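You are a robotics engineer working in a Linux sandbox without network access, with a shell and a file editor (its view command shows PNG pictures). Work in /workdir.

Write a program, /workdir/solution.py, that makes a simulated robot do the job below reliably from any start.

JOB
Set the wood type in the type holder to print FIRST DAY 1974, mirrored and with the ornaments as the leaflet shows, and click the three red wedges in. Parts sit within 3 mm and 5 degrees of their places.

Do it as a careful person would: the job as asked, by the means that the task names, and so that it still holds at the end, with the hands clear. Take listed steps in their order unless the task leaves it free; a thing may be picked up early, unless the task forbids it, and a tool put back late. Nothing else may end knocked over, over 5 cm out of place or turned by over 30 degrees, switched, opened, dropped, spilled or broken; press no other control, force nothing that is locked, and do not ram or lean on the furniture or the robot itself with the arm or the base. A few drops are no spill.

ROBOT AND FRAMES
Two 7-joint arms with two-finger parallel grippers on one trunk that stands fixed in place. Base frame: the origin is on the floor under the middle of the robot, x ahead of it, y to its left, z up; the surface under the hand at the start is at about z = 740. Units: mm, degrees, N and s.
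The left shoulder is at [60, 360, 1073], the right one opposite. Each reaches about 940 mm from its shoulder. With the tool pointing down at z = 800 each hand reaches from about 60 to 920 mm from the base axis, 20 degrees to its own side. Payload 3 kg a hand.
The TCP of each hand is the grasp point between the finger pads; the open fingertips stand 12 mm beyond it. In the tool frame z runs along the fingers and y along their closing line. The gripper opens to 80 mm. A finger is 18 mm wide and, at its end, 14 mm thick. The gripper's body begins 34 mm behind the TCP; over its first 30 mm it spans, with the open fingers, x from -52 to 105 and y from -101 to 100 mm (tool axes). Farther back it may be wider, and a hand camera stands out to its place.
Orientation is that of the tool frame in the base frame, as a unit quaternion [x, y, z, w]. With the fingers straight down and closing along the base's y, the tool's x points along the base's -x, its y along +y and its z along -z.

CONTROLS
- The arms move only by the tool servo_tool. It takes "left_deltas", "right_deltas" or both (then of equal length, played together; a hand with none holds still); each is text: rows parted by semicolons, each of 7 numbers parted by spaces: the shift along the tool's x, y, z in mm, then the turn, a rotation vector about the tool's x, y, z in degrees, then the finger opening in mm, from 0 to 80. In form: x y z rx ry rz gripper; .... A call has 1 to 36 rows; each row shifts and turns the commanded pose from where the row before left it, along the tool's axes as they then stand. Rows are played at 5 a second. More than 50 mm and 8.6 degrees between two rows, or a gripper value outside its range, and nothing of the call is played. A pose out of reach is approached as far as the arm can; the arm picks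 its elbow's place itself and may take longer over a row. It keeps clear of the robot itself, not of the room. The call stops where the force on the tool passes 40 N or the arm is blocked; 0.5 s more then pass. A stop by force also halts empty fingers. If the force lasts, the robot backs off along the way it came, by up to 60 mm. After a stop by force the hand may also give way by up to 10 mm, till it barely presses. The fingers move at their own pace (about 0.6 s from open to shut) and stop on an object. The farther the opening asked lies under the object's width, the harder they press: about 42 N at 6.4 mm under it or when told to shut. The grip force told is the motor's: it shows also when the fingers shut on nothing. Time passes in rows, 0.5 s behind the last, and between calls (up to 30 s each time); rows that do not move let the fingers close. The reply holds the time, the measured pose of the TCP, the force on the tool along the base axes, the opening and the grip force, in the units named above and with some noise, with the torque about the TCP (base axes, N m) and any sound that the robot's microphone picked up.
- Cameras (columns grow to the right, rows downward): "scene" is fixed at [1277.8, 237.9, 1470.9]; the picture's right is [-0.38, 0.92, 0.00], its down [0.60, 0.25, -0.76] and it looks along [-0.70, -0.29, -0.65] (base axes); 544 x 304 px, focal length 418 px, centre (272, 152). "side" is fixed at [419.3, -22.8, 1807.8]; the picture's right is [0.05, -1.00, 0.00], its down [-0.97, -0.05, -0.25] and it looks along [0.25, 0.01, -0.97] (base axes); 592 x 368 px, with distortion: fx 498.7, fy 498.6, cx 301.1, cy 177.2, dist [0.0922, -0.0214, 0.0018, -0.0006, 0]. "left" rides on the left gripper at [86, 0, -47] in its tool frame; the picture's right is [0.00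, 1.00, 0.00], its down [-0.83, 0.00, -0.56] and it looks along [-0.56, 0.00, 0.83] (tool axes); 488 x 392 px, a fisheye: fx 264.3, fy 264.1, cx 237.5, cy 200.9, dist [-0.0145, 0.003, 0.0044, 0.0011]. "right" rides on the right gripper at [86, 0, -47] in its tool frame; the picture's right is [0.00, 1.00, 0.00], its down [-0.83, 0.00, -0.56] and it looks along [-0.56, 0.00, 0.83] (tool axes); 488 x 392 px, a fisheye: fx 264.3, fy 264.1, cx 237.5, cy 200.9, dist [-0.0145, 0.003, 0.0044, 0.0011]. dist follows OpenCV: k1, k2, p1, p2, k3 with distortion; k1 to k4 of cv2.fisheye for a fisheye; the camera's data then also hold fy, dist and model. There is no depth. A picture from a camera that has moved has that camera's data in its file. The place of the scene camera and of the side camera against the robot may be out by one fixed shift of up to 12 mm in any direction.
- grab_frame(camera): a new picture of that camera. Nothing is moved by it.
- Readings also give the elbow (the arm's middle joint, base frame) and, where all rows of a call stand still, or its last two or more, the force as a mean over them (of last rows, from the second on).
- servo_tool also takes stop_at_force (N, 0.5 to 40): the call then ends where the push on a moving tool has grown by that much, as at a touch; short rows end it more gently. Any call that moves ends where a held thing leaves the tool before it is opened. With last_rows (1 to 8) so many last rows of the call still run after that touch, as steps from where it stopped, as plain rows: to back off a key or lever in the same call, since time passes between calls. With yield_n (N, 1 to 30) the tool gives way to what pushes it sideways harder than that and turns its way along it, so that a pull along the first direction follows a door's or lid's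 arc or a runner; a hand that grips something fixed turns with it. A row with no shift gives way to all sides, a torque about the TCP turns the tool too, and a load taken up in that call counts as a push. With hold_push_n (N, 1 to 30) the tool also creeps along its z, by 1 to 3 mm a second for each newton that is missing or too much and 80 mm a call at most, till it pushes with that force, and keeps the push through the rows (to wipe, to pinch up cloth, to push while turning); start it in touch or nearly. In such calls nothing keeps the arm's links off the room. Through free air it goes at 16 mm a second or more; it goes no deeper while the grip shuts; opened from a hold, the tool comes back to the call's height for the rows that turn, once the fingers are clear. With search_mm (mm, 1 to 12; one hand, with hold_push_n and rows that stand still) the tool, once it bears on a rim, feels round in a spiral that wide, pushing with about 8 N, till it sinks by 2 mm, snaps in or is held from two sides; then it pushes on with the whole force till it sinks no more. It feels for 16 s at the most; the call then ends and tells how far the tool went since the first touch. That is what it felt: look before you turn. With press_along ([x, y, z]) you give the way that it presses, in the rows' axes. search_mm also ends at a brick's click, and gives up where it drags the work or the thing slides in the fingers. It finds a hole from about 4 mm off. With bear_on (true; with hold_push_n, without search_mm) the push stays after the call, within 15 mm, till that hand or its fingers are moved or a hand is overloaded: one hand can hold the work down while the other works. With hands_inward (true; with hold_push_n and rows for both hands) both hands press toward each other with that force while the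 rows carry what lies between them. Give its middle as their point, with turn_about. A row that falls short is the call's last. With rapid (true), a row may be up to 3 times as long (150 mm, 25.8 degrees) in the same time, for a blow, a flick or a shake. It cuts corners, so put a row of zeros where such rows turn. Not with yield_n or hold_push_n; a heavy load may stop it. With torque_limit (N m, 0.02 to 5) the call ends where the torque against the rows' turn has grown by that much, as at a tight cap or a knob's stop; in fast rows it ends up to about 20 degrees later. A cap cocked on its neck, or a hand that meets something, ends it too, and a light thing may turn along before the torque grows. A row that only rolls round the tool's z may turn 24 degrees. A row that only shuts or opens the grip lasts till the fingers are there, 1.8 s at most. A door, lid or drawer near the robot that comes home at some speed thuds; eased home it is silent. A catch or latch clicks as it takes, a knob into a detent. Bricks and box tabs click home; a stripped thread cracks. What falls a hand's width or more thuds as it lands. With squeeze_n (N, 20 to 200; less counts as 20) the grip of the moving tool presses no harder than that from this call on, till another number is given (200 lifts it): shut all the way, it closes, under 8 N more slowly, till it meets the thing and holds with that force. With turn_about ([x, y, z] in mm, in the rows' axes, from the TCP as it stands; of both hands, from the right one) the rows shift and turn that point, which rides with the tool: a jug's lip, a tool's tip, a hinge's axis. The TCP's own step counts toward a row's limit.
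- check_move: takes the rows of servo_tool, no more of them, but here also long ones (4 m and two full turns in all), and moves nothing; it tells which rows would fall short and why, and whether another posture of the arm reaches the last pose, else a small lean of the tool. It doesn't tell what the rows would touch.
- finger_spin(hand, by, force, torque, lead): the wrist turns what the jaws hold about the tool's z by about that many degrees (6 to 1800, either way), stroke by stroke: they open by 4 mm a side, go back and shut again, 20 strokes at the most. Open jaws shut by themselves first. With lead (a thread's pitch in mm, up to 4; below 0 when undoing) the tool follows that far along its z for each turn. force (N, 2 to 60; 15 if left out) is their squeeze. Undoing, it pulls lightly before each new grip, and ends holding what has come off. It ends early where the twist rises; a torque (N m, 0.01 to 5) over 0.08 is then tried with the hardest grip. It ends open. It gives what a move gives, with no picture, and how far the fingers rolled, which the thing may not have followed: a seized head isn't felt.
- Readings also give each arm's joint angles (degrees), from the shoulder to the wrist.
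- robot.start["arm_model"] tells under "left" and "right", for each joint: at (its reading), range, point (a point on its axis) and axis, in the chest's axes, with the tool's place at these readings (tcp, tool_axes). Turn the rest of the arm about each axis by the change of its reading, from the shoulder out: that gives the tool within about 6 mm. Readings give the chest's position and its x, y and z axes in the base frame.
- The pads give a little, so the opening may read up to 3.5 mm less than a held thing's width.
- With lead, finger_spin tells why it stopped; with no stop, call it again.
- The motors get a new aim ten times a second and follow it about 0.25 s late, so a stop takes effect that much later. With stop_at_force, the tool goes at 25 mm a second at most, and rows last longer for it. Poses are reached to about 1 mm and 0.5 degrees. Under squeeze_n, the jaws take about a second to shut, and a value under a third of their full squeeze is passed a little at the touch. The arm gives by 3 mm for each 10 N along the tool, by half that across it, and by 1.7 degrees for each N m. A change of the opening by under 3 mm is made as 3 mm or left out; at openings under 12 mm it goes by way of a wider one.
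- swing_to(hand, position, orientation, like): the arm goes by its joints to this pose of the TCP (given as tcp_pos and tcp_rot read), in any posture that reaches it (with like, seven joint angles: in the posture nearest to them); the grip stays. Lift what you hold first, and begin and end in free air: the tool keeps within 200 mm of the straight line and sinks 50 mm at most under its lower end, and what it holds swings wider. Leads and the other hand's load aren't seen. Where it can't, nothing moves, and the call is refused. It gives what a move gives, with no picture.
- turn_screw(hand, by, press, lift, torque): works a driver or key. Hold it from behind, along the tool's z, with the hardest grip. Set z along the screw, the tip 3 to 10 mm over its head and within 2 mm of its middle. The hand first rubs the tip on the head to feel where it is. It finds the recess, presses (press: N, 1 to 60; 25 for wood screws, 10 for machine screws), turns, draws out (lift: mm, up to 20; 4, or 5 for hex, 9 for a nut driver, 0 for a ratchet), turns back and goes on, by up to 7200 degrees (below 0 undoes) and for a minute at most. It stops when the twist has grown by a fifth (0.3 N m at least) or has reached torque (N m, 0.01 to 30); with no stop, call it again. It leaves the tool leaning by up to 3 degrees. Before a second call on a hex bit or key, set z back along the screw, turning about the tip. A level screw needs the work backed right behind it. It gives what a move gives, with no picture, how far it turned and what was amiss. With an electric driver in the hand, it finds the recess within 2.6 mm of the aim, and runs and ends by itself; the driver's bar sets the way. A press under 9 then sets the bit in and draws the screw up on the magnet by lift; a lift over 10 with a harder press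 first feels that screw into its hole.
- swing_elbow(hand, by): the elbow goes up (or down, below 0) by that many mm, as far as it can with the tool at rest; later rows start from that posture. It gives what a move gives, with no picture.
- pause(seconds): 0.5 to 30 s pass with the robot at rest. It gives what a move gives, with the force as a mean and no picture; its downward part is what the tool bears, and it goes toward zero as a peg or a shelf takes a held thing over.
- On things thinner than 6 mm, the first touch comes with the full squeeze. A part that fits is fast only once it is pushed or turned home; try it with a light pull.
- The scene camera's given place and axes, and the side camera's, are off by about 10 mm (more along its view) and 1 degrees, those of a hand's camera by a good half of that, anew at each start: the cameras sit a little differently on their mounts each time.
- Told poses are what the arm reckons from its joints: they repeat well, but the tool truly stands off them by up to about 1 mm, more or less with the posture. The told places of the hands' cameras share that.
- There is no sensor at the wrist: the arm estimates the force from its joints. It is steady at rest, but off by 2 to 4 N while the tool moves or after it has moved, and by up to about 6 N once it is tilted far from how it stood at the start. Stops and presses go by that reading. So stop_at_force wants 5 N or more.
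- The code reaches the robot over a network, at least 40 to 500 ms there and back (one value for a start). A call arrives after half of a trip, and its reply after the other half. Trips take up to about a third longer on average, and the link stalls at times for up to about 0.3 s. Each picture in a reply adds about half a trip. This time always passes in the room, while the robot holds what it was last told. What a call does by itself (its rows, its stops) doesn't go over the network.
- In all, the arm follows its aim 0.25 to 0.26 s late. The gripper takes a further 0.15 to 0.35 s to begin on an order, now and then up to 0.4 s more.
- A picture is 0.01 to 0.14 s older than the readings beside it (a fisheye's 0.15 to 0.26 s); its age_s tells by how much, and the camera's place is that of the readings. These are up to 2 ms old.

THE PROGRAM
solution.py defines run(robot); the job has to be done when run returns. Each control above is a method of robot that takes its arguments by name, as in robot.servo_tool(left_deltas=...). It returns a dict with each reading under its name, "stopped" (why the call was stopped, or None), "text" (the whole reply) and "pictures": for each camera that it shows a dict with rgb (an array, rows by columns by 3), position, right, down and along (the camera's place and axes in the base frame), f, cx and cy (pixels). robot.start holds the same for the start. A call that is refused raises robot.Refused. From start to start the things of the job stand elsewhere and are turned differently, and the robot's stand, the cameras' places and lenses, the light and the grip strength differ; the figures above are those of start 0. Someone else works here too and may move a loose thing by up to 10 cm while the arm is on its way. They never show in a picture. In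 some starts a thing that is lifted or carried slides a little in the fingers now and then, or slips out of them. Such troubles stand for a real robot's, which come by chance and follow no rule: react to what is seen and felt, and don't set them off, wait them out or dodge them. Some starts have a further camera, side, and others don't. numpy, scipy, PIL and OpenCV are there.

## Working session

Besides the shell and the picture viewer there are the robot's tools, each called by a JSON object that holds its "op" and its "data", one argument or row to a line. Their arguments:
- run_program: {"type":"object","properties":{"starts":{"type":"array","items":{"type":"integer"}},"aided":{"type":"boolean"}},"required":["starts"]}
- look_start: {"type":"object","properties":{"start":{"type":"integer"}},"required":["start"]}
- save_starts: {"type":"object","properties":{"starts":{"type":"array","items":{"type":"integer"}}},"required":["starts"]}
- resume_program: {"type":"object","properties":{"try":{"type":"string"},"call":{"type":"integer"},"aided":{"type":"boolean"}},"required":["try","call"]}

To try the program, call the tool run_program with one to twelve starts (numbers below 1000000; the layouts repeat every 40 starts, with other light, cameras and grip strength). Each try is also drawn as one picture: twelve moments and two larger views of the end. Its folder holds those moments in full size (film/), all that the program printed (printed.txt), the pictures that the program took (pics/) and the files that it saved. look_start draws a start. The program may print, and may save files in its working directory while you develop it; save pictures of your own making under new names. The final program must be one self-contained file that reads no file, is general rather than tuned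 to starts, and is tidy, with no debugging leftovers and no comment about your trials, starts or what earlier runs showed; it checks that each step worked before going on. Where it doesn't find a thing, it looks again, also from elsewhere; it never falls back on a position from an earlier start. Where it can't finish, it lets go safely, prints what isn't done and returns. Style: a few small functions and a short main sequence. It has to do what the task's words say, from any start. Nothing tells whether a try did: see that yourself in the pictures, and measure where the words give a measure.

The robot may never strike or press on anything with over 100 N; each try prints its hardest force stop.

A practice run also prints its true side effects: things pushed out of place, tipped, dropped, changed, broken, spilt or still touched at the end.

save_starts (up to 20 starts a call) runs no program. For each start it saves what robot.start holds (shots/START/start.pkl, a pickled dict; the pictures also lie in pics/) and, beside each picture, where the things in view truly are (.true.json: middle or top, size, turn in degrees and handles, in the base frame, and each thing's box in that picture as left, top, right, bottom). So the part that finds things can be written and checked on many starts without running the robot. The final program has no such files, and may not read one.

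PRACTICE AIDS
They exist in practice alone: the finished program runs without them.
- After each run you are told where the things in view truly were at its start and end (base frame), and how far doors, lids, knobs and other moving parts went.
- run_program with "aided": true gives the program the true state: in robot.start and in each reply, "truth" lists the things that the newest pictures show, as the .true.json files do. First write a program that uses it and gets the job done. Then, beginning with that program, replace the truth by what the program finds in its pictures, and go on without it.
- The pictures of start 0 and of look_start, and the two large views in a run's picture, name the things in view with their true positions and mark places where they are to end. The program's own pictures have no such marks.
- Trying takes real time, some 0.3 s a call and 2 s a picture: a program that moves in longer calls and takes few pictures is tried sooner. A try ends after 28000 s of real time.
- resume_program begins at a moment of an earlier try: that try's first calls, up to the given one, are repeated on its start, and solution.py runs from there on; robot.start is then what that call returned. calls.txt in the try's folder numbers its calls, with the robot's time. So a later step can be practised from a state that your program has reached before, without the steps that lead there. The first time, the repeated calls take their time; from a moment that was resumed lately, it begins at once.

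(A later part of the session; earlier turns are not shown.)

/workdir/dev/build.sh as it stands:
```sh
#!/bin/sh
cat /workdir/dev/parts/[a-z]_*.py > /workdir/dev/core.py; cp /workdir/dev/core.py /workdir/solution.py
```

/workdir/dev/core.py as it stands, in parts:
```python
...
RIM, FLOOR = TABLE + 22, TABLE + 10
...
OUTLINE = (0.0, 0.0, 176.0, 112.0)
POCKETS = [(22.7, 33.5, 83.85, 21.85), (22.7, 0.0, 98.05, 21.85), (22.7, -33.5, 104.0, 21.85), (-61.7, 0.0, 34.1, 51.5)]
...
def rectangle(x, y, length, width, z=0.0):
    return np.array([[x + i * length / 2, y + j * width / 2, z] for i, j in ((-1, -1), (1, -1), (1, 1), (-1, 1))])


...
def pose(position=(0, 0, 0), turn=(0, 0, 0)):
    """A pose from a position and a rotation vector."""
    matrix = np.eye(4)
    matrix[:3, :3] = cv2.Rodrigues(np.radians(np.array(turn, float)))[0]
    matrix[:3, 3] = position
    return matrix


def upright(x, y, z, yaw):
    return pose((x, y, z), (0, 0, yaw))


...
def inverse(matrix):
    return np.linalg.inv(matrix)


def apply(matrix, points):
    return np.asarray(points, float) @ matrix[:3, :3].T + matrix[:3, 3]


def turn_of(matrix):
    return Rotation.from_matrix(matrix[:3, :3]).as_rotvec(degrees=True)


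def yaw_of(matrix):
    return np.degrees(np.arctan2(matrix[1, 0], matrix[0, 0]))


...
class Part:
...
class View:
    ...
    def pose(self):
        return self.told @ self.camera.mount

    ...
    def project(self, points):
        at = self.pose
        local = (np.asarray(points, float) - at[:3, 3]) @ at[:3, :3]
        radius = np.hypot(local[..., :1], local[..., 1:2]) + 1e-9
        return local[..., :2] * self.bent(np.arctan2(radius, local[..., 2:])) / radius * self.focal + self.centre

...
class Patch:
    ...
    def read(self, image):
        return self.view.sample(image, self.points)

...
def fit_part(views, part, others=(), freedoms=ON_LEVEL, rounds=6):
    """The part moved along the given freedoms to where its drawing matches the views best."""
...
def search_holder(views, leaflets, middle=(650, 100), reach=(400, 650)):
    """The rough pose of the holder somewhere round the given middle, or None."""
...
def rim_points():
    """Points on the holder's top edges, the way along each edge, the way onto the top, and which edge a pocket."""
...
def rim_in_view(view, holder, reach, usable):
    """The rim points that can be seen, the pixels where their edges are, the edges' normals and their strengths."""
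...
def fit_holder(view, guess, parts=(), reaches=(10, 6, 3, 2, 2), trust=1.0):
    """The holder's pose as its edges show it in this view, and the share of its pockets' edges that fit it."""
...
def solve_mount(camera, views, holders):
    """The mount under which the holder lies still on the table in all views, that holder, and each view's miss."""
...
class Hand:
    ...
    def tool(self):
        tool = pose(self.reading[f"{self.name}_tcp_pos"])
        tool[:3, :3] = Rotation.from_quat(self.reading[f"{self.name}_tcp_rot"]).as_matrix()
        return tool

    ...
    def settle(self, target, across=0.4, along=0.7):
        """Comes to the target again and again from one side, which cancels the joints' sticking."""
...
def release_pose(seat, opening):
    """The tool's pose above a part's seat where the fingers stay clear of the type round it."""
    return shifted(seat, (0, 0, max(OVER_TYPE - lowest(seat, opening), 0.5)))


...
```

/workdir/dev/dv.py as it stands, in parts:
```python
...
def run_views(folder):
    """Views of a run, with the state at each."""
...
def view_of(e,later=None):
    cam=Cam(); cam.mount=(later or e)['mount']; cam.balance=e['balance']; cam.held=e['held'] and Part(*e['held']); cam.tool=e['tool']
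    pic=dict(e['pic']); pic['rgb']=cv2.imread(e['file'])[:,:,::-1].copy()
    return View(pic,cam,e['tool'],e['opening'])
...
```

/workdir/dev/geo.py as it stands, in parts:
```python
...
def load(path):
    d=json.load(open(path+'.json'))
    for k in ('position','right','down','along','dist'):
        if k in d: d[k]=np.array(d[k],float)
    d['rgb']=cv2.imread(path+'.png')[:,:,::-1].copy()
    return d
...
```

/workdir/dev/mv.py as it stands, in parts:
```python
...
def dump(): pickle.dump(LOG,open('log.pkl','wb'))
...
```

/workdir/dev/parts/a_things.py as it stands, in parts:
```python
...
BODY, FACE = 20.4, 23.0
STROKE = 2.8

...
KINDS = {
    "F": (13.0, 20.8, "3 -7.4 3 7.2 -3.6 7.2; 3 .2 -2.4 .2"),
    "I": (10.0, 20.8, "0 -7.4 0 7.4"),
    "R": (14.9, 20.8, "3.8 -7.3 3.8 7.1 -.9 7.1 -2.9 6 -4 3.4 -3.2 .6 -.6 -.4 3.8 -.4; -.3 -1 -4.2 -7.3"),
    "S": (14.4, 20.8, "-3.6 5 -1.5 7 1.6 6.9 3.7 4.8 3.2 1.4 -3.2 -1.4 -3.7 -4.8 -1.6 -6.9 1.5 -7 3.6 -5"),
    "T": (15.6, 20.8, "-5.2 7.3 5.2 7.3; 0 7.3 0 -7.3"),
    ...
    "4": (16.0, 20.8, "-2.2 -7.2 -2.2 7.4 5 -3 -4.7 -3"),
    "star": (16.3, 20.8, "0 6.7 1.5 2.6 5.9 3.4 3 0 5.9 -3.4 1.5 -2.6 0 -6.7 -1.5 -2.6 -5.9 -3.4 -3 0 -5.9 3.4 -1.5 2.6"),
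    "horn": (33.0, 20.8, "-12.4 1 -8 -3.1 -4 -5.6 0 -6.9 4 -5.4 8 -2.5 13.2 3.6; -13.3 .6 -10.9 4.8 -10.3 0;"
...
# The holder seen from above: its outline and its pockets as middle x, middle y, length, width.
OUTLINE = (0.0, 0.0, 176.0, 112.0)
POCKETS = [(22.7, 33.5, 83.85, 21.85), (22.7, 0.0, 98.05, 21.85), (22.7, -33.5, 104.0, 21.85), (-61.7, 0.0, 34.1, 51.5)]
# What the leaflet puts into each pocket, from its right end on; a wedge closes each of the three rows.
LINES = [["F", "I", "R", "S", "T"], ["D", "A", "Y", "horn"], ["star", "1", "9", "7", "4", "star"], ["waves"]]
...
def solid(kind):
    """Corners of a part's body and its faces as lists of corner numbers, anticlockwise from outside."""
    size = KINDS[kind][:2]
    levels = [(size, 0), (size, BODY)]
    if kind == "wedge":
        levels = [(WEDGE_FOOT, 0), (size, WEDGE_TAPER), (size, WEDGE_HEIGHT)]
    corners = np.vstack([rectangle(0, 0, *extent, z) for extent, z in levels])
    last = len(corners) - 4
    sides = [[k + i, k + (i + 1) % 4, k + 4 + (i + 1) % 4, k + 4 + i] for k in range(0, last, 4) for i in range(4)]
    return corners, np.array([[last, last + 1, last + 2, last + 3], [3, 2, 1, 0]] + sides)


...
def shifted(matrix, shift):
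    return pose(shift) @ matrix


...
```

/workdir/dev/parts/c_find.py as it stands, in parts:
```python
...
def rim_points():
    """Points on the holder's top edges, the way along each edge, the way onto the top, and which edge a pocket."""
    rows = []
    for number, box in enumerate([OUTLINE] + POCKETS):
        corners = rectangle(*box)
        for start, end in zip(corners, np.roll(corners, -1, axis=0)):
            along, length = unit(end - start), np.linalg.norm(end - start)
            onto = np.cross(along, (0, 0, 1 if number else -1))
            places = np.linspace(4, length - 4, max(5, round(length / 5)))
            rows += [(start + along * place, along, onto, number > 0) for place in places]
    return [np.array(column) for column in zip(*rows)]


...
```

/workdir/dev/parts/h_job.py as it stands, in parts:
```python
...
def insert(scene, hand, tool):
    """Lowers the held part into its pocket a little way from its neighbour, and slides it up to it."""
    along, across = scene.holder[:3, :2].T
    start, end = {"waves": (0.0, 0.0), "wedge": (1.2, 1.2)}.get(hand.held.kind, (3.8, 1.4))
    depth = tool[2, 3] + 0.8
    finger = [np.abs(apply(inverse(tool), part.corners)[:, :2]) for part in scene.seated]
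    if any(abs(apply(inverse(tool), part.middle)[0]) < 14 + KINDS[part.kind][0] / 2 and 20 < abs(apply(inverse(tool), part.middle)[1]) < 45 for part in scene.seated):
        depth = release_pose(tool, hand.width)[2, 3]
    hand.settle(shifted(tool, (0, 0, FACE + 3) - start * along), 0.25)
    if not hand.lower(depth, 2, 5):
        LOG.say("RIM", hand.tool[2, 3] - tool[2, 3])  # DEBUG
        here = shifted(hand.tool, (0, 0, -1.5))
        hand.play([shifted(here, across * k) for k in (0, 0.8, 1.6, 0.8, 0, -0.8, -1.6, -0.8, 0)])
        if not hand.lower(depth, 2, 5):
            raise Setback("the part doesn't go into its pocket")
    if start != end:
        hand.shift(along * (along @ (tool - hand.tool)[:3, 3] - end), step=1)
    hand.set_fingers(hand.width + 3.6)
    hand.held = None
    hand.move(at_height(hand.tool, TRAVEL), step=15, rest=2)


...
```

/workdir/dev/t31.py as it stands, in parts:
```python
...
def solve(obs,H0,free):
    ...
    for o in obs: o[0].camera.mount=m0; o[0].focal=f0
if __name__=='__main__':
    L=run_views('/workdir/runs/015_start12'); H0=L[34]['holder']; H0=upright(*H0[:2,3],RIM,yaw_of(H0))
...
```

{"op": "run_program", "data": {
  "starts": [8,18,29,33],
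  "aided": true
}}

```text
start 8: the program ran to its end; ended at 257 s after 135 calls; force stops 0; side effects: none; picture: runs/016_start8/film.png
truly, at the start (base frame, mm): type holder middle [682.0, 82.0, 751.0], turned -92.0 degrees; letter f type middle [591.0, -77.0, 752.0], turned 125.0 degrees; letter i type middle [780.0, 164.0, 752.0], turned -88.0 degrees; letter r type middle [556.0, 327.0, 752.0], turned 40.0 degrees; letter s type middle [755.0, -77.0, 752.0], turned -177.0 degrees; letter t type middle [547.0, 107.0, 752.0], turned 103.0 degrees; letter d type middle [484.0, 24.0, 752.0], turned -174.0 degrees; letter a type middle [711.0, -268.0, 752.0], turned 45.0 degrees; letter y type middle [561.0, 181.0, 752.0], turned 47.0 degrees; post horn type middle [767.0, -297.0, 752.0], turned 175.0 degrees; star type middle [511.0, 385.0, 752.0], turned -89.0 degrees; figure one type middle [606.0, -127.0, 752.0], turned -43.0 degrees; figure nine type middle [860.0, 357.0, 752.0], turned -79.0 degrees; figure seven type middle [744.0, 223.0, 752.0], turned 27.0 degrees; figure four type middle [697.0, 442.0, 752.0], turned 26.0 degrees; star type middle [675.0, 287.0, 752.0], turned -118.0 degrees
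truly, at the end (base frame, mm): type holder middle [682.0, 82.0, 751.0], turned -92.0 degrees; letter f type middle [591.0, -77.0, 752.0], turned 125.0 degrees; letter i type middle [780.0, 164.0, 752.0], turned -88.0 degrees; letter r type middle [556.0, 327.0, 752.0], turned 40.0 degrees; letter s type middle [755.0, -77.0, 752.0], turned -177.0 degrees; letter t type middle [547.0, 107.0, 752.0], turned 103.0 degrees; letter d type middle [485.0, 24.0, 752.0], turned -174.0 degrees; letter a type middle [711.0, -268.0, 752.0], turned 45.0 degrees; letter y type middle [561.0, 180.0, 752.0], turned 47.0 degrees; post horn type middle [767.0, -297.0, 752.0], turned 175.0 degrees; star type middle [511.0, 385.0, 752.0], turned -89.0 degrees; figure one type middle [606.0, -127.0, 752.0], turned -43.0 degrees; figure nine type middle [860.0, 357.0, 752.0], turned -79.0 degrees; figure seven type middle [744.0, 223.0, 752.0], turned 27.0 degrees; figure four type middle [697.0, 442.0, 752.0], turned 26.0 degrees; star type middle [675.0, 287.0, 752.0], turned -118.0 degrees

start 18: the program ran to its end; ended at 232 s after 127 calls; force stops 0; side effects: none; picture: runs/016_start18/film.png
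truly, at the start (base frame, mm): type holder middle [688.0, 61.0, 751.0], turned -82.0 degrees; letter f type middle [639.0, -97.0, 752.0], turned -66.0 degrees; letter i type middle [799.0, 121.0, 752.0], turned 153.0 degrees; letter r type middle [810.0, 325.0, 752.0], turned -1.0 degrees; letter s type middle [559.0, 91.0, 752.0], turned 15.0 degrees; letter t type middle [693.0, 276.0, 752.0], turned -27.0 degrees; letter d type middle [792.0, 25.0, 752.0], turned 24.0 degrees; letter a type middle [490.0, 52.0, 752.0], turned -145.0 degrees; letter y type middle [574.0, 267.0, 752.0], turned 101.0 degrees; post horn type middle [707.0, -193.0, 752.0], turned 2.0 degrees; star type middle [584.0, 478.0, 752.0], turned 99.0 degrees; figure one type middle [769.0, 210.0, 752.0], turned 94.0 degrees; figure nine type middle [695.0, 461.0, 752.0], turned 171.0 degrees; figure seven type middle [776.0, 270.0, 752.0], turned -7.0 degrees; figure four type middle [670.0, 217.0, 752.0], turned 118.0 degrees; star type middle [717.0, 228.0, 752.0], turned -162.0 degrees
truly, at the end (base frame, mm): type holder middle [688.0, 61.0, 751.0], turned -82.0 degrees; letter f type middle [639.0, -97.0, 752.0], turned -66.0 degrees; letter i type middle [799.0, 121.0, 752.0], turned 153.0 degrees; letter r type middle [810.0, 325.0, 752.0], turned -1.0 degrees; letter s type middle [559.0, 91.0, 752.0], turned 15.0 degrees; letter t type middle [693.0, 276.0, 752.0], turned -27.0 degrees; letter d type middle [792.0, 25.0, 752.0], turned 24.0 degrees; letter a type middle [490.0, 52.0, 752.0], turned -145.0 degrees; letter y type middle [573.0, 267.0, 752.0], turned 101.0 degrees; post horn type middle [707.0, -193.0, 752.0], turned 2.0 degrees; star type middle [584.0, 478.0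, 752.0], turned 99.0 degrees; figure one type middle [769.0, 210.0, 752.0], turned 94.0 degrees; figure nine type middle [695.0, 461.0, 752.0], turned 171.0 degrees; figure seven type middle [776.0, 270.0, 752.0], turned -7.0 degrees; figure four type middle [670.0, 217.0, 752.0], turned 118.0 degrees; star type middle [717.0, 228.0, 752.0], turned -162.0 degrees

start 29: the program ran to its end; ended at 252 s after 130 calls; force stops 0; side effects: none; picture: runs/016_start29/film.png
truly, at the start (base frame, mm): type holder middle [574.0, 2.0, 751.0], turned 169.0 degrees; letter f type middle [575.0, -190.0, 752.0], turned -71.0 degrees; letter i type middle [776.0, 46.0, 752.0], turned 117.0 degrees; letter r type middle [668.0, 236.0, 752.0], turned 97.0 degrees; letter s type middle [776.0, -243.0, 752.0], turned -55.0 degrees; letter t type middle [714.0, 110.0, 752.0], turned 80.0 degrees; letter d type middle [753.0, -93.0, 752.0], turned 168.0 degrees; letter a type middle [824.0, 88.0, 752.0], turned -71.0 degrees; letter y type middle [749.0, 233.0, 752.0], turned -30.0 degrees; post horn type middle [702.0, -156.0, 752.0], turned -83.0 degrees; star type middle [647.0, 403.0, 752.0], turned 127.0 degrees; figure one type middle [648.0, -189.0, 752.0], turned 50.0 degrees; figure nine type middle [789.0, 386.0, 752.0], turned 150.0 degrees; figure seven type middle [590.0, 109.0, 752.0], turned -30.0 degrees; figure four type middle [817.0, 336.0, 752.0], turned -165.0 degrees; star type middle [687.0, 171.0, 752.0], turned 169.0 degrees
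truly, at the end (base frame, mm): type holder middle [574.0, 2.0, 751.0], turned 169.0 degrees; letter f type middle [575.0, -190.0, 752.0], turned -71.0 degrees; letter i type middle [776.0, 46.0, 752.0], turned 117.0 degrees; letter r type middle [668.0, 236.0, 752.0], turned 97.0 degrees; letter s type middle [776.0, -243.0, 752.0], turned -55.0 degrees; letter t type middle [714.0, 110.0, 752.0], turned 80.0 degrees; letter d type middle [753.0, -93.0, 752.0], turned 168.0 degrees; letter a type middle [824.0, 88.0, 752.0], turned -71.0 degrees; letter y type middle [749.0, 233.0, 752.0], turned -30.0 degrees; post horn type middle [702.0, -156.0, 752.0], turned -83.0 degrees; star type middle [647.0, 403.0, 752.0], turned 127.0 degrees; figure one type middle [648.0, -189.0, 752.0], turned 50.0 degrees; figure nine type middle [789.0, 386.0, 752.0], turned 150.0 degrees; figure seven type middle [590.0, 109.0, 752.0], turned -30.0 degrees; figure four type middle [817.0, 336.0, 752.0], turned -165.0 degrees; star type middle [686.0, 171.0, 752.0], turned 168.0 degrees

start 33: the program crashed; ended at 232 s after 117 calls; force stops 0; side effects: none; picture: runs/016_start33/film.png
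truly, at the start (base frame, mm): type holder middle [549.0, 123.0, 751.0], turned 11.0 degrees; letter f type middle [730.0, 46.0, 752.0], turned 29.0 degrees; letter i type middle [646.0, -31.0, 752.0], turned 79.0 degrees; letter r type middle [774.0, 266.0, 752.0], turned 8.0 degrees; letter s type middle [786.0, -188.0, 752.0], turned -72.0 degrees; letter t type middle [751.0, 351.0, 752.0], turned 151.0 degrees; letter d type middle [742.0, 202.0, 752.0], turned 120.0 degrees; letter a type middle [885.0, -112.0, 752.0], turned 148.0 degrees; letter y type middle [827.0, 216.0, 752.0], turned -163.0 degrees; post horn type middle [781.0, 2.0, 752.0], turned 59.0 degrees; star type middle [725.0, 312.0, 752.0], turned -81.0 degrees; figure one type middle [720.0, -153.0, 752.0], turned -43.0 degrees; figure nine type middle [889.0, 442.0, 752.0], turned 93.0 degrees; figure seven type middle [685.0, 301.0, 752.0], turned 15.0 degrees; figure four type middle [526.0, 410.0, 752.0], turned 19.0 degrees; star type middle [769.0, 150.0, 752.0], turned 152.0 degrees
truly, at the end (base frame, mm): type holder middle [549.0, 123.0, 751.0], turned 11.0 degrees; letter f type middle [727.0, 47.0, 752.0], turned -122.0 degrees; letter i type middle [646.0, -32.0, 752.0], turned 79.0 degrees; letter r type middle [774.0, 266.0, 752.0], turned 8.0 degrees; letter s type middle [786.0, -188.0, 752.0], turned -72.0 degrees; letter t type middle [751.0, 351.0, 752.0], turned 151.0 degrees; letter d type middle [742.0, 202.0, 752.0], turned 120.0 degrees; letter a type middle [885.0, -112.0, 752.0], turned 148.0 degrees; letter y type middle [827.0, 216.0, 752.0], turned -163.0 degrees; post horn type middle [781.0, 2.0, 752.0], turned 59.0 degrees; star type middle [725.0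, 312.0, 752.0], turned -81.0 degrees; figure one type middle [720.0, -153.0, 752.0], turned -43.0 degrees; figure nine type middle [889.0, 442.0, 752.0], turned 93.0 degrees; figure seven type middle [685.0, 301.0, 752.0], turned 15.0 degrees; figure four type middle [526.0, 410.0, 752.0], turned 19.0 degrees; star type middle [769.0, 150.0, 752.0], turned 152.0 degrees
Traceback (most recent call last):
  File "solution.py", line 1341, in run
    travel(scene,hand,at_height(p.pose@Grip(a).hold,TRAVEL)); hand.look(); notes.append((LOG.n-1,'held',p.kind,hold))
    ~~~~~~^^^^^^^^^^^^^^^^^^^^^^^^^^^^^^^^^^^^^^^^^^^^^^^^^^
  File "solution.py", line 831, in travel
    raise Setback(stopped or "the arm falls short")
<run_path>.Setback: stopped in row 21 (left hand): the held thing left the tool; the commanded pose is now the measured one
```

```bash
cd /workdir/dev; grep -v "view" ../runs/016_start33/debug.txt | tail -7 | cut -c1-230; cat > t33.py <<'E'
from dv import *
from scipy.sparse import lil_matrix
import itertools
def edge_ids():
    ids=[]
    for number,box in enumerate([OUTLINE]+POCKETS):
        c=rectangle(*box)
        for k,(a,b) in enumerate(zip(c,np.roll(c,-1,axis=0))): ids+= [number*4+k]*max(5,round(np.linalg.norm(b-a)/5))
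    return np.array(ids)
IDS=edge_ids(); PTS,_,ONTO,_=rim_points()
def collect(s):
    folder=f'/workdir/runs/016_start{s}'; L=run_views(folder); notes=pickle.load(open(folder+'/notes.pkl','rb')); sets=[]
    pics=sorted(glob.glob(folder+'/pics/*_left.png')+glob.glob(folder+'/pics/*_right.png'))[2:]
    for e,p in zip(L,pics): e['file']=p
    for hand in ('right','left'):
        es=[L[n[0]] for n in notes if n[1]=='holder' and L[n[0]]['hand']==hand]
        if not es: continue
        vs=[view_of(e) for e in es]; cam=vs[0].camera
        for v in vs: v.camera=cam
        H0=es[0]['holder']; good=[]
        for v in vs[:5]:
            r=search_holder([v],[],H0[:2,3],(240,240)); H,sh=fit_holder(v,r,(),(10,8,6,4,3,2,2),trust=.02)
            if sh>.8: good.append((v,H))
        cam.mount,H0,miss=solve_mount(cam,*zip(*good)); obs=[]
        for v in vs:
            H,sh=fit_holder(v,H0,trust=.05)
            if sh<.75: print('skip',s,hand,sh); continue
            pts,px,n,st,pk=rim_in_view(v,H,2,cv2.erode(v.clear,np.ones((7,7))))
            idx=np.array([np.argmin(np.abs(PTS-p).sum(1)) for p in pts]); obs.append((v,idx,px,n,st,pk))
        sets.append(dict(s=s,hand=hand,cam=cam,m0=cam.mount.copy(),H0=H0,obs=obs,notes=[(L[n[0]],)+n[1:] for n in notes if n[1]!='holder' and L[n[0]]['hand']==hand]))
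    return sets
if __name__=='__main__':
    S=sum((collect(s) for s in (8,18,29,33)),[])
    offs=[20]
    for d in S: offs.append(offs[-1]+11+6*len(d['obs']))
    def res(x,parts=False):
        out=[]; rows=[]
        for d,o in zip(S,offs):
            y=x[o:]; H=upright(d['H0'][0,3]+y[6],d['H0'][1,3]+y[7],RIM,yaw_of(d['H0'])+y[8]); d['cam'].mount=d['m0']@pose(y[:3],y[3:6]); d['H']=H
            for i,(v,idx,px,n,st,pk) in enumerate(d['obs']):
                q=y[11+6*i:17+6*i]; W=apply(H,PTS[idx]+ONTO[idx]*x[IDS[idx]][:,None]); c=v.tool[:3,3]; W=apply(pose(c+q[:3],q[3:])@pose(-c),W)
                out.append(np.r_[(((v.project(W)-px)*n).sum(1)-y[9]*pk-y[10]*~pk)*st/.25,q/(.3,.3,.3,.05,.05,.05)]); rows.append(list(range(20))+list(range(o,o+11))+list(range(o+11+6*i,o+17+6*i)))
        out.append(np.r_[x[:20]/10,(x[0]-x[2])*100,(x[1]-x[3])*100]); rows.append(list(range(20)))
        return (out,rows) if parts else np.concatenate(out)
    out,rows=res(np.zeros(offs[-1]),True); A=lil_matrix((sum(map(len,out)),offs[-1]),dtype=int); k=0
    for o,r in zip(out,rows): A[k:k+len(o),r]=1; k+=len(o)
    def jac(x):
        from scipy.optimize._numdiff import approx_derivative
        return approx_derivative(res,x,method='2-point',abs_step=1e-4,sparsity=A).toarray()
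    x=np.zeros(offs[-1])
    for it in range(7):
        r=res(x); w=1/(1+r**2); J=jac(x); x-=np.linalg.solve((J.T*w)@J,(J.T*w)@r); print('cost',np.log1p(r**2).sum())
    res(x); print(x[:20].reshape(5,4))
    for (cx,cy,l,w),e in zip([OUTLINE]+POCKETS,x[:20].reshape(5,4)):
        sg=-1 if l==176 else 1; e=e*sg; print('%.2f %.2f %.2f %.2f'%(cx+(e[1]-e[3])/2,cy+(e[2]-e[0])/2,l+e[1]+e[3],w+e[0]+e[2]),'right end %.2f'%(cx+l/2+e[1]))
    for d,o in zip(S,offs): print(d['s'],d['hand'],x[o:o+6],'bias',x[o+9:o+11],'arm rms',x[o+11:o+11+6*len(d['obs'])].reshape(-1,6).std(0))
    pickle.dump([(d['s'],d['hand'],d['cam'].mount,d['m0'],d['H'],d['notes']) for d in S],open('ba.pkl','wb'))
E
time python t33.py
```

```text
 187   move l [729.84  45.91 810.  ] hd 29 err [-0.64  0.49 -0.4 ] w 34.4 F [-0.6 -0.1 -0.5] t 218.30  
 188   move l [729.84  45.91 790.  ] hd 29 err [ 0.56 -0.21 -0.5 ] w 34.4 F [-0.2 -0.1  0.3] t 220.10  
 189   move l [729.84  45.91 790.  ] hd 29 err [0.56 0.09 0.2 ] w 34.4 F [-0.3 -0.9 -0.9] t 221.80  
 190   move l [730.4  46.  767.5] hd 29 err [-0.5 -0.7  0.5] w 34.4 F [ 0.2  0.5 -0.9] t 223.70 {'stop_at_force': 8} 
 191   move l [729.9  45.3 768. ] hd 29 err [0. 0. 0.] w 19.6 F [ 0.2  0.6 -0.7] t 225.50  
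 192   move l [729.84  45.91 810.  ] hd 29 err [0.06 0.69 0.4 ] w 19.6 F [-0.4 -0.3 -2.3] t 227.00  
 197   move l [729.84  45.91 810.  ] hd -151 err [ 0.46  1.69 -0.3 ] w 0.0 F [-0.5  1.   0.4] t 232.20  ['stopped in row 21 (left hand): the held thing left the tool; the commanded pose is now the measured one']
cost 17307.942598733567
cost 10042.901260974357
cost 8994.86154251944
cost 8713.452907798717
cost 8611.837579297926
cost 8574.352561570797
cost 8559.371493402083
[[ 0.36  0.2   0.36  0.2 ]
 [ 0.16 -0.06 -0.27 -0.04]
 [ 0.1  -0.02 -0.17 -0.1 ]
 [-0.   -0.1  -0.1  -0.05]
 [ 0.05  0.35 -0.23 -0.22]]
-0.00 -0.00 175.61 111.29 right end 87.80
22.69 33.28 83.75 21.74 right end 64.57
22.74 -0.13 97.93 21.77 right end 71.71
22.67 -33.55 103.86 21.75 right end 74.60
-61.41 -0.14 34.22 51.31 right end -44.30
8 right [ 0.12 -0.51  0.61 -0.1  -0.06 -0.1 ] bias [-0.1   0.09] arm rms [0.12 0.15 0.24 0.05 0.06 0.04]
8 left [ 0.08 -0.05  0.67 -0.06 -0.18  0.23] bias [-0.11  0.07] arm rms [0.24 0.12 0.17 0.1  0.22 0.02]
18 right [ 0.18 -0.39  0.79 -0.04 -0.08 -0.09] bias [-0.1   0.08] arm rms [0.3  0.11 0.25 0.05 0.08 0.05]
18 left [-0.47  0.01  0.55 -0.02  0.08 -0.09] bias [-0.03  0.08] arm rms [0.14 0.16 0.15 0.05 0.13 0.03]
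29 right [-0.45 -0.16  0.45 -0.02  0.11 -0.1 ] bias [-0.07  0.06] arm rms [0.15 0.08 0.11 0.02 0.07 0.05]
29 left [-0.16 -0.27  0.51 -0.02  0.05  0.02] bias [-0.03  0.01] arm rms [0.13 0.1  0.23 0.01 0.09 0.03]
33 right [-0.2   0.3   0.43  0.11  0.02  0.03] bias [ 0.08 -0.07] arm rms [0.14 0.11 0.13 0.02 0.05 0.03]
real	0m12.664s
user	0m13.305s
sys	0m1.167s
```

```bash
cd /workdir/dev; cat > t34.py <<'E'
from dv import *
B=pickle.load(open('ba.pkl','rb'))
for s,hand,m,m0,H,notes in B:
    for e,tag,kind,at in notes:
        line='%d %s %s %s'%(s,hand[0],tag,kind)
        for mount in (m0,m):
            v=view_of(e,dict(mount=mount)); T=e['tool']; p=Part(kind,at if tag=='close' else T@at)
            axes,fr=T[:3,:3].T,np.zeros((6,6)); fr[:3,:3],fr[3:,3:]=axes,4*axes
            for ch in ([0,1,5] if tag=='close' else [0,1],)+(([0,1,2,4],) if mount is m and tag=='held' else ()):
                f=fit_part([v],p,(),fr[ch]); d=axes@(f.middle-p.middle); r=axes@turn_of(f.pose@inverse(p.pose))
                line+=' | %s %.1f mf %.2f'%(d,r[1] if 4 in ch else r[2],f.misfit)
        print(line)
E
python t34.py
```

```text
8 r close D | [-1.52 -0.05 -0.  ] 0.1 mf 0.09 | [-1.17  0.02  0.  ] -0.1 mf 0.09
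8 r close D | [-1.07 -0.14  0.  ] -0.4 mf 0.11 | [-0.64 -0.11  0.  ] -0.1 mf 0.12
8 r close D | [-1.55 -0.25  0.  ] -0.2 mf 0.07 | [-1.23 -0.18  0.  ] -0.8 mf 0.07
8 r held D | [-1.7  -0.19  0.  ] -0.0 mf 0.04 | [-1.05 -0.1  -0.  ] -0.0 mf 0.04 | [-2.19 -0.15  1.06] 1.3 mf 0.03
8 r held D | [-1.68 -0.2   0.  ] -0.0 mf 0.03 | [-1.02 -0.11 -0.  ] -0.0 mf 0.04 | [-2.16 -0.17  0.99] -0.4 mf 0.03
8 r held D | [-1.7  -0.22  0.  ] -0.0 mf 0.03 | [-1.02 -0.13 -0.  ] -0.0 mf 0.03 | [-1.53 -0.15  0.46] 0.4 mf 0.03
8 l close Y | [-1.4  -0.12 -0.  ] 0.1 mf 0.08 | [-1.42 -0.58  0.  ] 0.4 mf 0.08
8 l close Y | [-1.36  0.41 -0.  ] -0.4 mf 0.06 | [-1.39 -0.01 -0.  ] -0.5 mf 0.07
8 l close Y | [-1.23  0.02  0.  ] -0.1 mf 0.05 | [-1.23 -0.41  0.  ] 0.2 mf 0.05
8 l held Y | [-1.89  0.46 -0.  ] 0.0 mf 0.03 | [-1.72  0.08 -0.  ] 0.0 mf 0.03 | [-2.37  0.1   0.54] 0.5 mf 0.03
8 l held Y | [-1.82  0.24 -0.  ] -0.0 mf 0.04 | [-1.63 -0.13  0.  ] -0.0 mf 0.04 | [-2.01 -0.11  0.33] 0.8 mf 0.04
8 l held Y | [-1.87  0.35  0.  ] 0.0 mf 0.13 | [-1.71 -0.07 -0.  ] 0.0 mf 0.13 | [-2.62 -0.    0.7 ] -0.4 mf 0.12
18 r close F | [-1.07 -0.23  0.  ] -0.6 mf 0.07 | [-0.59 -0.2  -0.  ] -1.1 mf 0.07
18 r close F | [-1.8  -0.03  0.  ] -1.0 mf 0.11 | [-1.25 -0.02  0.  ] -1.0 mf 0.11
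18 r close F | [-1.12  0.12  0.  ] -0.4 mf 0.10 | [-0.52  0.13 -0.  ] -0.3 mf 0.11
18 r held F | [-2.61  0.13 -0.  ] 0.0 mf 0.04 | [-1.77  0.19  0.  ] 0.0 mf 0.03 | [-1.79  0.2   0.02] 0.2 mf 0.03
18 r held F | [-2.22  0.91  0.  ] 0.0 mf 0.25 | [-1.3   1.03  0.  ] 0.0 mf 0.24 | [ 6.93  1.23 -6.98] -7.1 mf 0.22
18 r held F | [-2.65  0.16 -0.  ] -0.0 mf 0.13 | [-1.82  0.25 -0.  ] -0.0 mf 0.14 | [-1.12  0.25 -0.58] -0.2 mf 0.14
18 l close Y | [-0.81 -0.24 -0.  ] -1.0 mf 0.07 | [-0.77 -0.49 -0.  ] -1.4 mf 0.07
18 l close Y | [-0.2  -0.11  0.  ] -0.4 mf 0.09 | [-0.14 -0.38  0.  ] -0.6 mf 0.09
18 l close Y | [-1.14  0.37  0.  ] -0.6 mf 0.11 | [-1.16  0.11  0.  ] -0.7 mf 0.11
18 l held Y | [-1.58  0.19 -0.  ] -0.0 mf 0.03 | [-1.43 -0.08 -0.  ] -0.0 mf 0.03 | [-1.79 -0.07  0.36] 0.6 mf 0.03
18 l held Y | [-1.77  0.17 -0.  ] -0.0 mf 0.28 | [-1.59 -0.1   0.  ] -0.0 mf 0.27 | [-2.47 -0.1   0.74] 0.2 mf 0.27
18 l held Y | [-1.65  0.15  0.  ] 0.0 mf 0.04 | [-1.5  -0.12 -0.  ] 0.0 mf 0.04 | [-2.21 -0.11  0.66] 1.4 mf 0.04
29 r close F | [-1.15  0.27  0.  ] -0.9 mf 0.14 | [-0.93  0.07 -0.  ] -1.0 mf 0.14
29 r close F | [-0.87  0.37 -0.  ] -1.0 mf 0.08 | [-0.65  0.2   0.  ] -1.4 mf 0.09
29 r close F | [-0.77  0.5   0.  ] 0.2 mf 0.05 | [-0.56  0.32  0.  ] -0.1 mf 0.06
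29 r held F | [-1.42  0.26 -0.  ] 0.0 mf 0.25 | [-0.89  0.04 -0.  ] 0.0 mf 0.25 | [-1.    0.1  -0.21] -5.7 mf 0.24
29 r held F | [-1.55  0.39 -0.  ] -0.0 mf 0.04 | [-1.17  0.2  -0.  ] -0.0 mf 0.05 | [-2.18  0.21  0.81] -1.0 mf 0.03
29 r held F | [-1.75  0.54 -0.  ] 0.0 mf 0.04 | [-1.4   0.33 -0.  ] 0.0 mf 0.04 | [-2.7   0.36  1.2 ] 1.8 mf 0.04
29 l close star | [-1.5 -0.  -0. ] 0.0 mf 0.07 | [-1.   -0.03  0.  ] 0.0 mf 0.08
29 l close star | [-0.96 -0.16 -0.  ] 0.2 mf 0.09 | [-0.58 -0.2  -0.  ] -0.4 mf 0.09
29 l close star | [-0.7   0.32 -0.  ] -0.1 mf 0.09 | [-0.28  0.3   0.  ] -0.7 mf 0.09
29 l held star | [-2.09  0.29 -0.  ] 0.0 mf 0.06 | [-1.54  0.22  0.  ] 0.0 mf 0.06 | [-2.15  0.21  0.55] 1.9 mf 0.06
29 l held star | [-2.1   0.33 -0.  ] 0.0 mf 0.08 | [-1.54  0.26 -0.  ] 0.0 mf 0.08 | [-1.6   0.26  0.03] -0.0 mf 0.08
29 l held star | [-2.1   0.03 -0.  ] -0.0 mf 0.08 | [-1.57 -0.05 -0.  ] -0.0 mf 0.07 | [-2.2  -0.05  0.6 ] 2.4 mf 0.07
33 r close I | [-0.74 -0.32 -0.  ] 1.3 mf 0.06 | [-0.82 -0.49  0.  ] 1.2 mf 0.06
33 r close I | [-1.13 -0.16 -0.  ] 0.6 mf 0.10 | [-1.07 -0.35  0.  ] 0.7 mf 0.10
33 r close I | [-0.6   0.62 -0.  ] 0.7 mf 0.08 | [-0.7   0.44 -0.  ] 0.8 mf 0.08
33 r held I | [-1.46  0.2  -0.  ] -0.0 mf 0.03 | [-1.44  0.01  0.  ] -0.0 mf 0.03 | [-1.51  0.01  0.06] -1.1 mf 0.03
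33 r held I | [-1.53  0.34  0.  ] -0.0 mf 0.08 | [-1.51  0.15  0.  ] -0.0 mf 0.08 | [-1.02  0.16 -0.38] -2.1 mf 0.08
33 r held I | [-1.47  0.34 -0.  ] 0.0 mf 0.03 | [-1.45  0.16 -0.  ] 0.0 mf 0.03 | [-1.05  0.15 -0.28] -1.4 mf 0.03
```

```bash
cd /workdir/runs; for s in 8 18 29 33; do grep -o " w [0-9.]* " 016_start$s/debug.txt | awk '$2<25 && $2>0' | uniq | tr -d '\n'; echo; done
```

```text
 w 15.4  w 19.9  w 15.4  w 19.6  w 15.8  w 19.9  w 15.8  w 19.6 
 w 12.2  w 19.7  w 12.2  w 19.4  w 15.7  w 19.7  w 15.7  w 19.4 
 w 12.2  w 20.0  w 12.2  w 19.5  w 15.5  w 20.0  w 15.5  w 19.5 
 w 9.3  w 19.9  w 9.3  w 19.6  w 12.3  w 19.9  w 12.3  w 19.6 
```

```bash
cd /workdir/dev; cat > ed.py <<'E'
def sub(f,a,b,n=1):
    p='/workdir/dev/parts/'+f; s=open(p).read(); assert a in s,(f,a); open(p,'w').write(s.replace(a,b) if n==0 else s.replace(a,b,n))
def between(f,a,b,new):
    p='/workdir/dev/parts/'+f; s=open(p).read(); i=s.index(a); j=s.index(b,i+1) if b else len(s); open(p,'w').write(s[:i]+new+s[j:])
E
python - <<'E'
from ed import *
sub('a_things.py',', 20.8, ',', 20.6, ',0)
sub('a_things.py','"star": (16.3','"star": (16.2')
sub('a_things.py','OUTLINE = (0.0, 0.0, 176.0, 112.0)','OUTLINE = (0.0, 0.0, 175.6, 111.3)')
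between('a_things.py','POCKETS = ','# What the leaflet','POCKETS = [(22.7, 33.4, 83.75, 21.75), (22.7, 0.0, 97.9, 21.75), (22.7, -33.4, 103.9, 21.75), (-61.4, 0.0, 34.2, 51.3)]\nEDGE = -1.1  # where its edges show, against its top\n')
sub('c_find.py','        corners = rectangle(*box)\n        for start','        corners = rectangle(*box, EDGE)\n        for start')
between('h_job.py','    depth = tool[2, 3] + 0.8','    hand.settle(shifted(tool, (0, 0, FACE','    depth = release_pose(tool, hand.width)[2, 3]\n')
E
sh build.sh; cat > t35.py <<'E'
from t33 import *
for d in sum((collect(s) for s in (8,18,29,33)),[]):
    line='%d %s'%(d['s'],d['hand'][0]); D={'close':[],'held':[],'gen':[]}
    for e,tag,kind,at in d['notes']:
        v=view_of(e,dict(mount=d['m0'])); T=e['tool']; p=Part(kind,at if tag=='close' else T@at)
        axes,fr=T[:3,:3].T,np.zeros((6,6)); fr[:3,:3],fr[3:,3:]=axes,4*axes
        for ch in ([0,1,5],) if tag=='close' else ([0,1],[0,1,2,4]):
            f=fit_part([v],p,(),fr[ch]); D['gen' if 4 in ch else tag].append(np.r_[axes@(f.middle-p.middle),(axes@turn_of(f.pose@inverse(p.pose)))[1]])
    hs=np.array([apply(inverse(v.tool),apply(fit_holder(v,d['H0'])[0],(0,0,0)))-apply(inverse(v.tool),d['H0'][:3,3]) for v,*_ in d['obs'][-4:]])
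    print(line,'close',np.median(D['close'],0)[:2],'held',np.median(D['held'],0)[:2],'gen',np.median(D['gen'],0),'holder low',hs.mean(0))
E
python t35.py
```

```text
8 r close [-0.59 -0.12] held [-0.16 -0.18] gen [-1.57 -0.25  1.27 -0.01] holder low [-0.27 -0.1  -0.12]
8 l close [-0.11 -0.16] held [-0.06  0.11] gen [-1.42  0.22  1.1  -0.15] holder low [-0.01  0.02  0.04]
18 r close [ 0.01 -0.07] held [-0.79  0.17] gen [-0.38  0.19 -0.41 -1.04] holder low [-0.31 -0.07 -0.28]
18 l close [ 0.3  -0.23] held [-0.05  0.04] gen [-1.52  0.06  1.32  0.26] holder low [-0.1   0.15  0.15]
29 r close [0.18 0.24] held [0.07 0.21] gen [-1.49  0.28  1.23 -1.33] holder low [-0.12  0.1   0.12]
29 l close [ 0.32 -0.  ] held [-0.38  0.29] gen [-1.3   0.27  0.83  1.37] holder low [-0.06  0.02  0.01]
33 r close [ 0.28 -0.27] held [0.11 0.27] gen [-0.52  0.27  0.59 -1.9 ] holder low [0.07 0.22 0.1 ]
```

```bash
cd /workdir/dev; python - <<'E'
from ed import *
sub('a_things.py','''    size = KINDS[kind][:2]
    levels''','''    size = np.subtract(KINDS[kind][:2], ROUNDING)
    levels''')
sub('a_things.py','STROKE = 2.8','STROKE, ROUNDING = 2.8, 0.3')
E
sh build.sh; python t35.py
```

```text
8 r close [-0.41 -0.1 ] held [-0.01 -0.17] gen [-0.21 -0.19  0.17 -0.74] holder low [-0.27 -0.1  -0.12]
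8 l close [-0.06 -0.18] held [0.11 0.1 ] gen [-0.3   0.14  0.42 -1.06] holder low [-0.01  0.02  0.04]
18 r close [ 0.11 -0.04] held [-0.6   0.15] gen [ 0.41  0.14 -0.93 -1.4 ] holder low [-0.31 -0.07 -0.28]
18 l close [ 0.41 -0.22] held [0.15 0.04] gen [-0.42  0.05  0.49 -0.76] holder low [-0.1   0.15  0.15]
29 r close [0.21 0.23] held [0.3  0.19] gen [-0.6   0.25  0.59 -1.97] holder low [-0.12  0.1   0.12]
29 l close [ 0.3  -0.01] held [-0.23  0.3 ] gen [-0.6   0.29  0.3   0.13] holder low [-0.06  0.02  0.01]
33 r close [ 0.37 -0.26] held [0.3  0.24] gen [ 0.62  0.25 -0.16 -2.91] holder low [0.07 0.22 0.1 ]
```

{"op": "run_program", "data": {
  "starts": [12,8]
}}

```text
start 12: the program ran to its end; ended at 1021 s after 602 calls; force stops 0; side effects: none; picture: runs/017_start12/film.png
truly, at the start (base frame, mm): type holder middle [659.0, 68.0, 751.0], turned 88.0 degrees; letter f type middle [610.0, -105.0, 752.0], turned -139.0 degrees; letter i type middle [775.0, 149.0, 752.0], turned 0.0 degrees; letter r type middle [488.0, 292.0, 752.0], turned 10.0 degrees; letter s type middle [778.0, -103.0, 752.0], turned -160.0 degrees; letter t type middle [497.0, 68.0, 752.0], turned 85.0 degrees; letter d type middle [628.0, -187.0, 752.0], turned -24.0 degrees; letter a type middle [750.0, -6.0, 752.0], turned 146.0 degrees; letter y type middle [756.0, 54.0, 752.0], turned -122.0 degrees; post horn type middle [765.0, -341.0, 752.0], turned -84.0 degrees; star type middle [689.0, 371.0, 752.0], turned -121.0 degrees; figure one type middle [723.0, -224.0, 752.0], turned -73.0 degrees; figure nine type middle [845.0, 295.0, 752.0], turned 60.0 degrees; figure seven type middle [669.0, 238.0, 752.0], turned 5.0 degrees; figure four type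 middle [423.0, 215.0, 752.0], turned 117.0 degrees; star type middle [569.0, 198.0, 752.0], turned 27.0 degrees
truly, at the end (base frame, mm): type holder middle [659.0, 68.0, 751.0], turned 88.0 degrees; letter f type middle [626.0, 126.0, 762.0], turned 88.0 degrees; letter i type middle [626.0, 114.0, 762.0], turned -91.0 degrees; letter r type middle [626.0, 101.0, 762.0], turned 89.0 degrees; letter s type middle [625.0, 86.0, 762.0], turned -92.0 degrees; letter t type middle [625.0, 70.0, 762.0], turned 88.0 degrees; letter d type middle [660.0, 132.0, 762.0], turned 88.0 degrees; letter a type middle [660.0, 115.0, 762.0], turned 88.0 degrees; letter y type middle [659.0, 97.0, 762.0], turned 88.0 degrees; post horn type middle [659.0, 72.0, 762.0], turned 88.0 degrees; star type middle [689.0, 371.0, 752.0], turned -121.0 degrees; figure one type middle [723.0, -224.0, 752.0], turned -73.0 degrees; figure nine type middle [845.0, 295.0, 752.0], turned 60.0 degrees; figure seven type middle [669.0, 238.0, 752.0], turned 5.0 degrees; figure four type middle [423.0, 215.0, 752.0], turned 117.0 degrees; star type middle [520.0, 40.0, 752.0], turned 100.0 degrees
Not done: the star can't be set

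start 8: the program ran to its end; ended at 1076 s after 679 calls; force stops 0; side effects: none; picture: runs/017_start8/film.png
truly, at the start (base frame, mm): type holder middle [682.0, 82.0, 751.0], turned -92.0 degrees; letter f type middle [591.0, -77.0, 752.0], turned 125.0 degrees; letter i type middle [780.0, 164.0, 752.0], turned -88.0 degrees; letter r type middle [556.0, 327.0, 752.0], turned 40.0 degrees; letter s type middle [755.0, -77.0, 752.0], turned -177.0 degrees; letter t type middle [547.0, 107.0, 752.0], turned 103.0 degrees; letter d type middle [484.0, 24.0, 752.0], turned -174.0 degrees; letter a type middle [711.0, -268.0, 752.0], turned 45.0 degrees; letter y type middle [561.0, 181.0, 752.0], turned 47.0 degrees; post horn type middle [767.0, -297.0, 752.0], turned 175.0 degrees; star type middle [511.0, 385.0, 752.0], turned -89.0 degrees; figure one type middle [606.0, -127.0, 752.0], turned -43.0 degrees; figure nine type middle [860.0, 357.0, 752.0], turned -79.0 degrees; figure seven type middle [744.0, 223.0, 752.0], turned 27.0 degrees; figure four type middle [697.0, 442.0, 752.0], turned 26.0 degrees; star type middle [675.0, 287.0, 752.0], turned -118.0 degrees
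truly, at the end (base frame, mm): type holder middle [682.0, 82.0, 751.0], turned -92.0 degrees; letter f type middle [714.0, 24.0, 762.0], turned -91.0 degrees; letter i type middle [715.0, 36.0, 762.0], turned -92.0 degrees; letter r type middle [715.0, 49.0, 762.0], turned -92.0 degrees; letter s type middle [715.0, 64.0, 762.0], turned 88.0 degrees; letter t type middle [716.0, 80.0, 762.0], turned -91.0 degrees; letter d type middle [681.0, 19.0, 762.0], turned -92.0 degrees; letter a type middle [681.0, 36.0, 762.0], turned -91.0 degrees; letter y type middle [681.0, 53.0, 762.0], turned -92.0 degrees; post horn type middle [682.0, 78.0, 762.0], turned -91.0 degrees; star type middle [511.0, 385.0, 752.0], turned -89.0 degrees; figure one type middle [541.0, 39.0, 752.0], turned -80.0 degrees; figure nine type middle [860.0, 357.0, 752.0], turned -79.0 degrees; figure seven type middle [744.0, 223.0, 752.0], turned 27.0 degrees; figure four type middle [697.0, 442.0, 752.0], turned 26.0 degrees; star type middle [647.0, 18.0, 762.0], turned -92.0 degrees
Not done: the 1 can't be set
```

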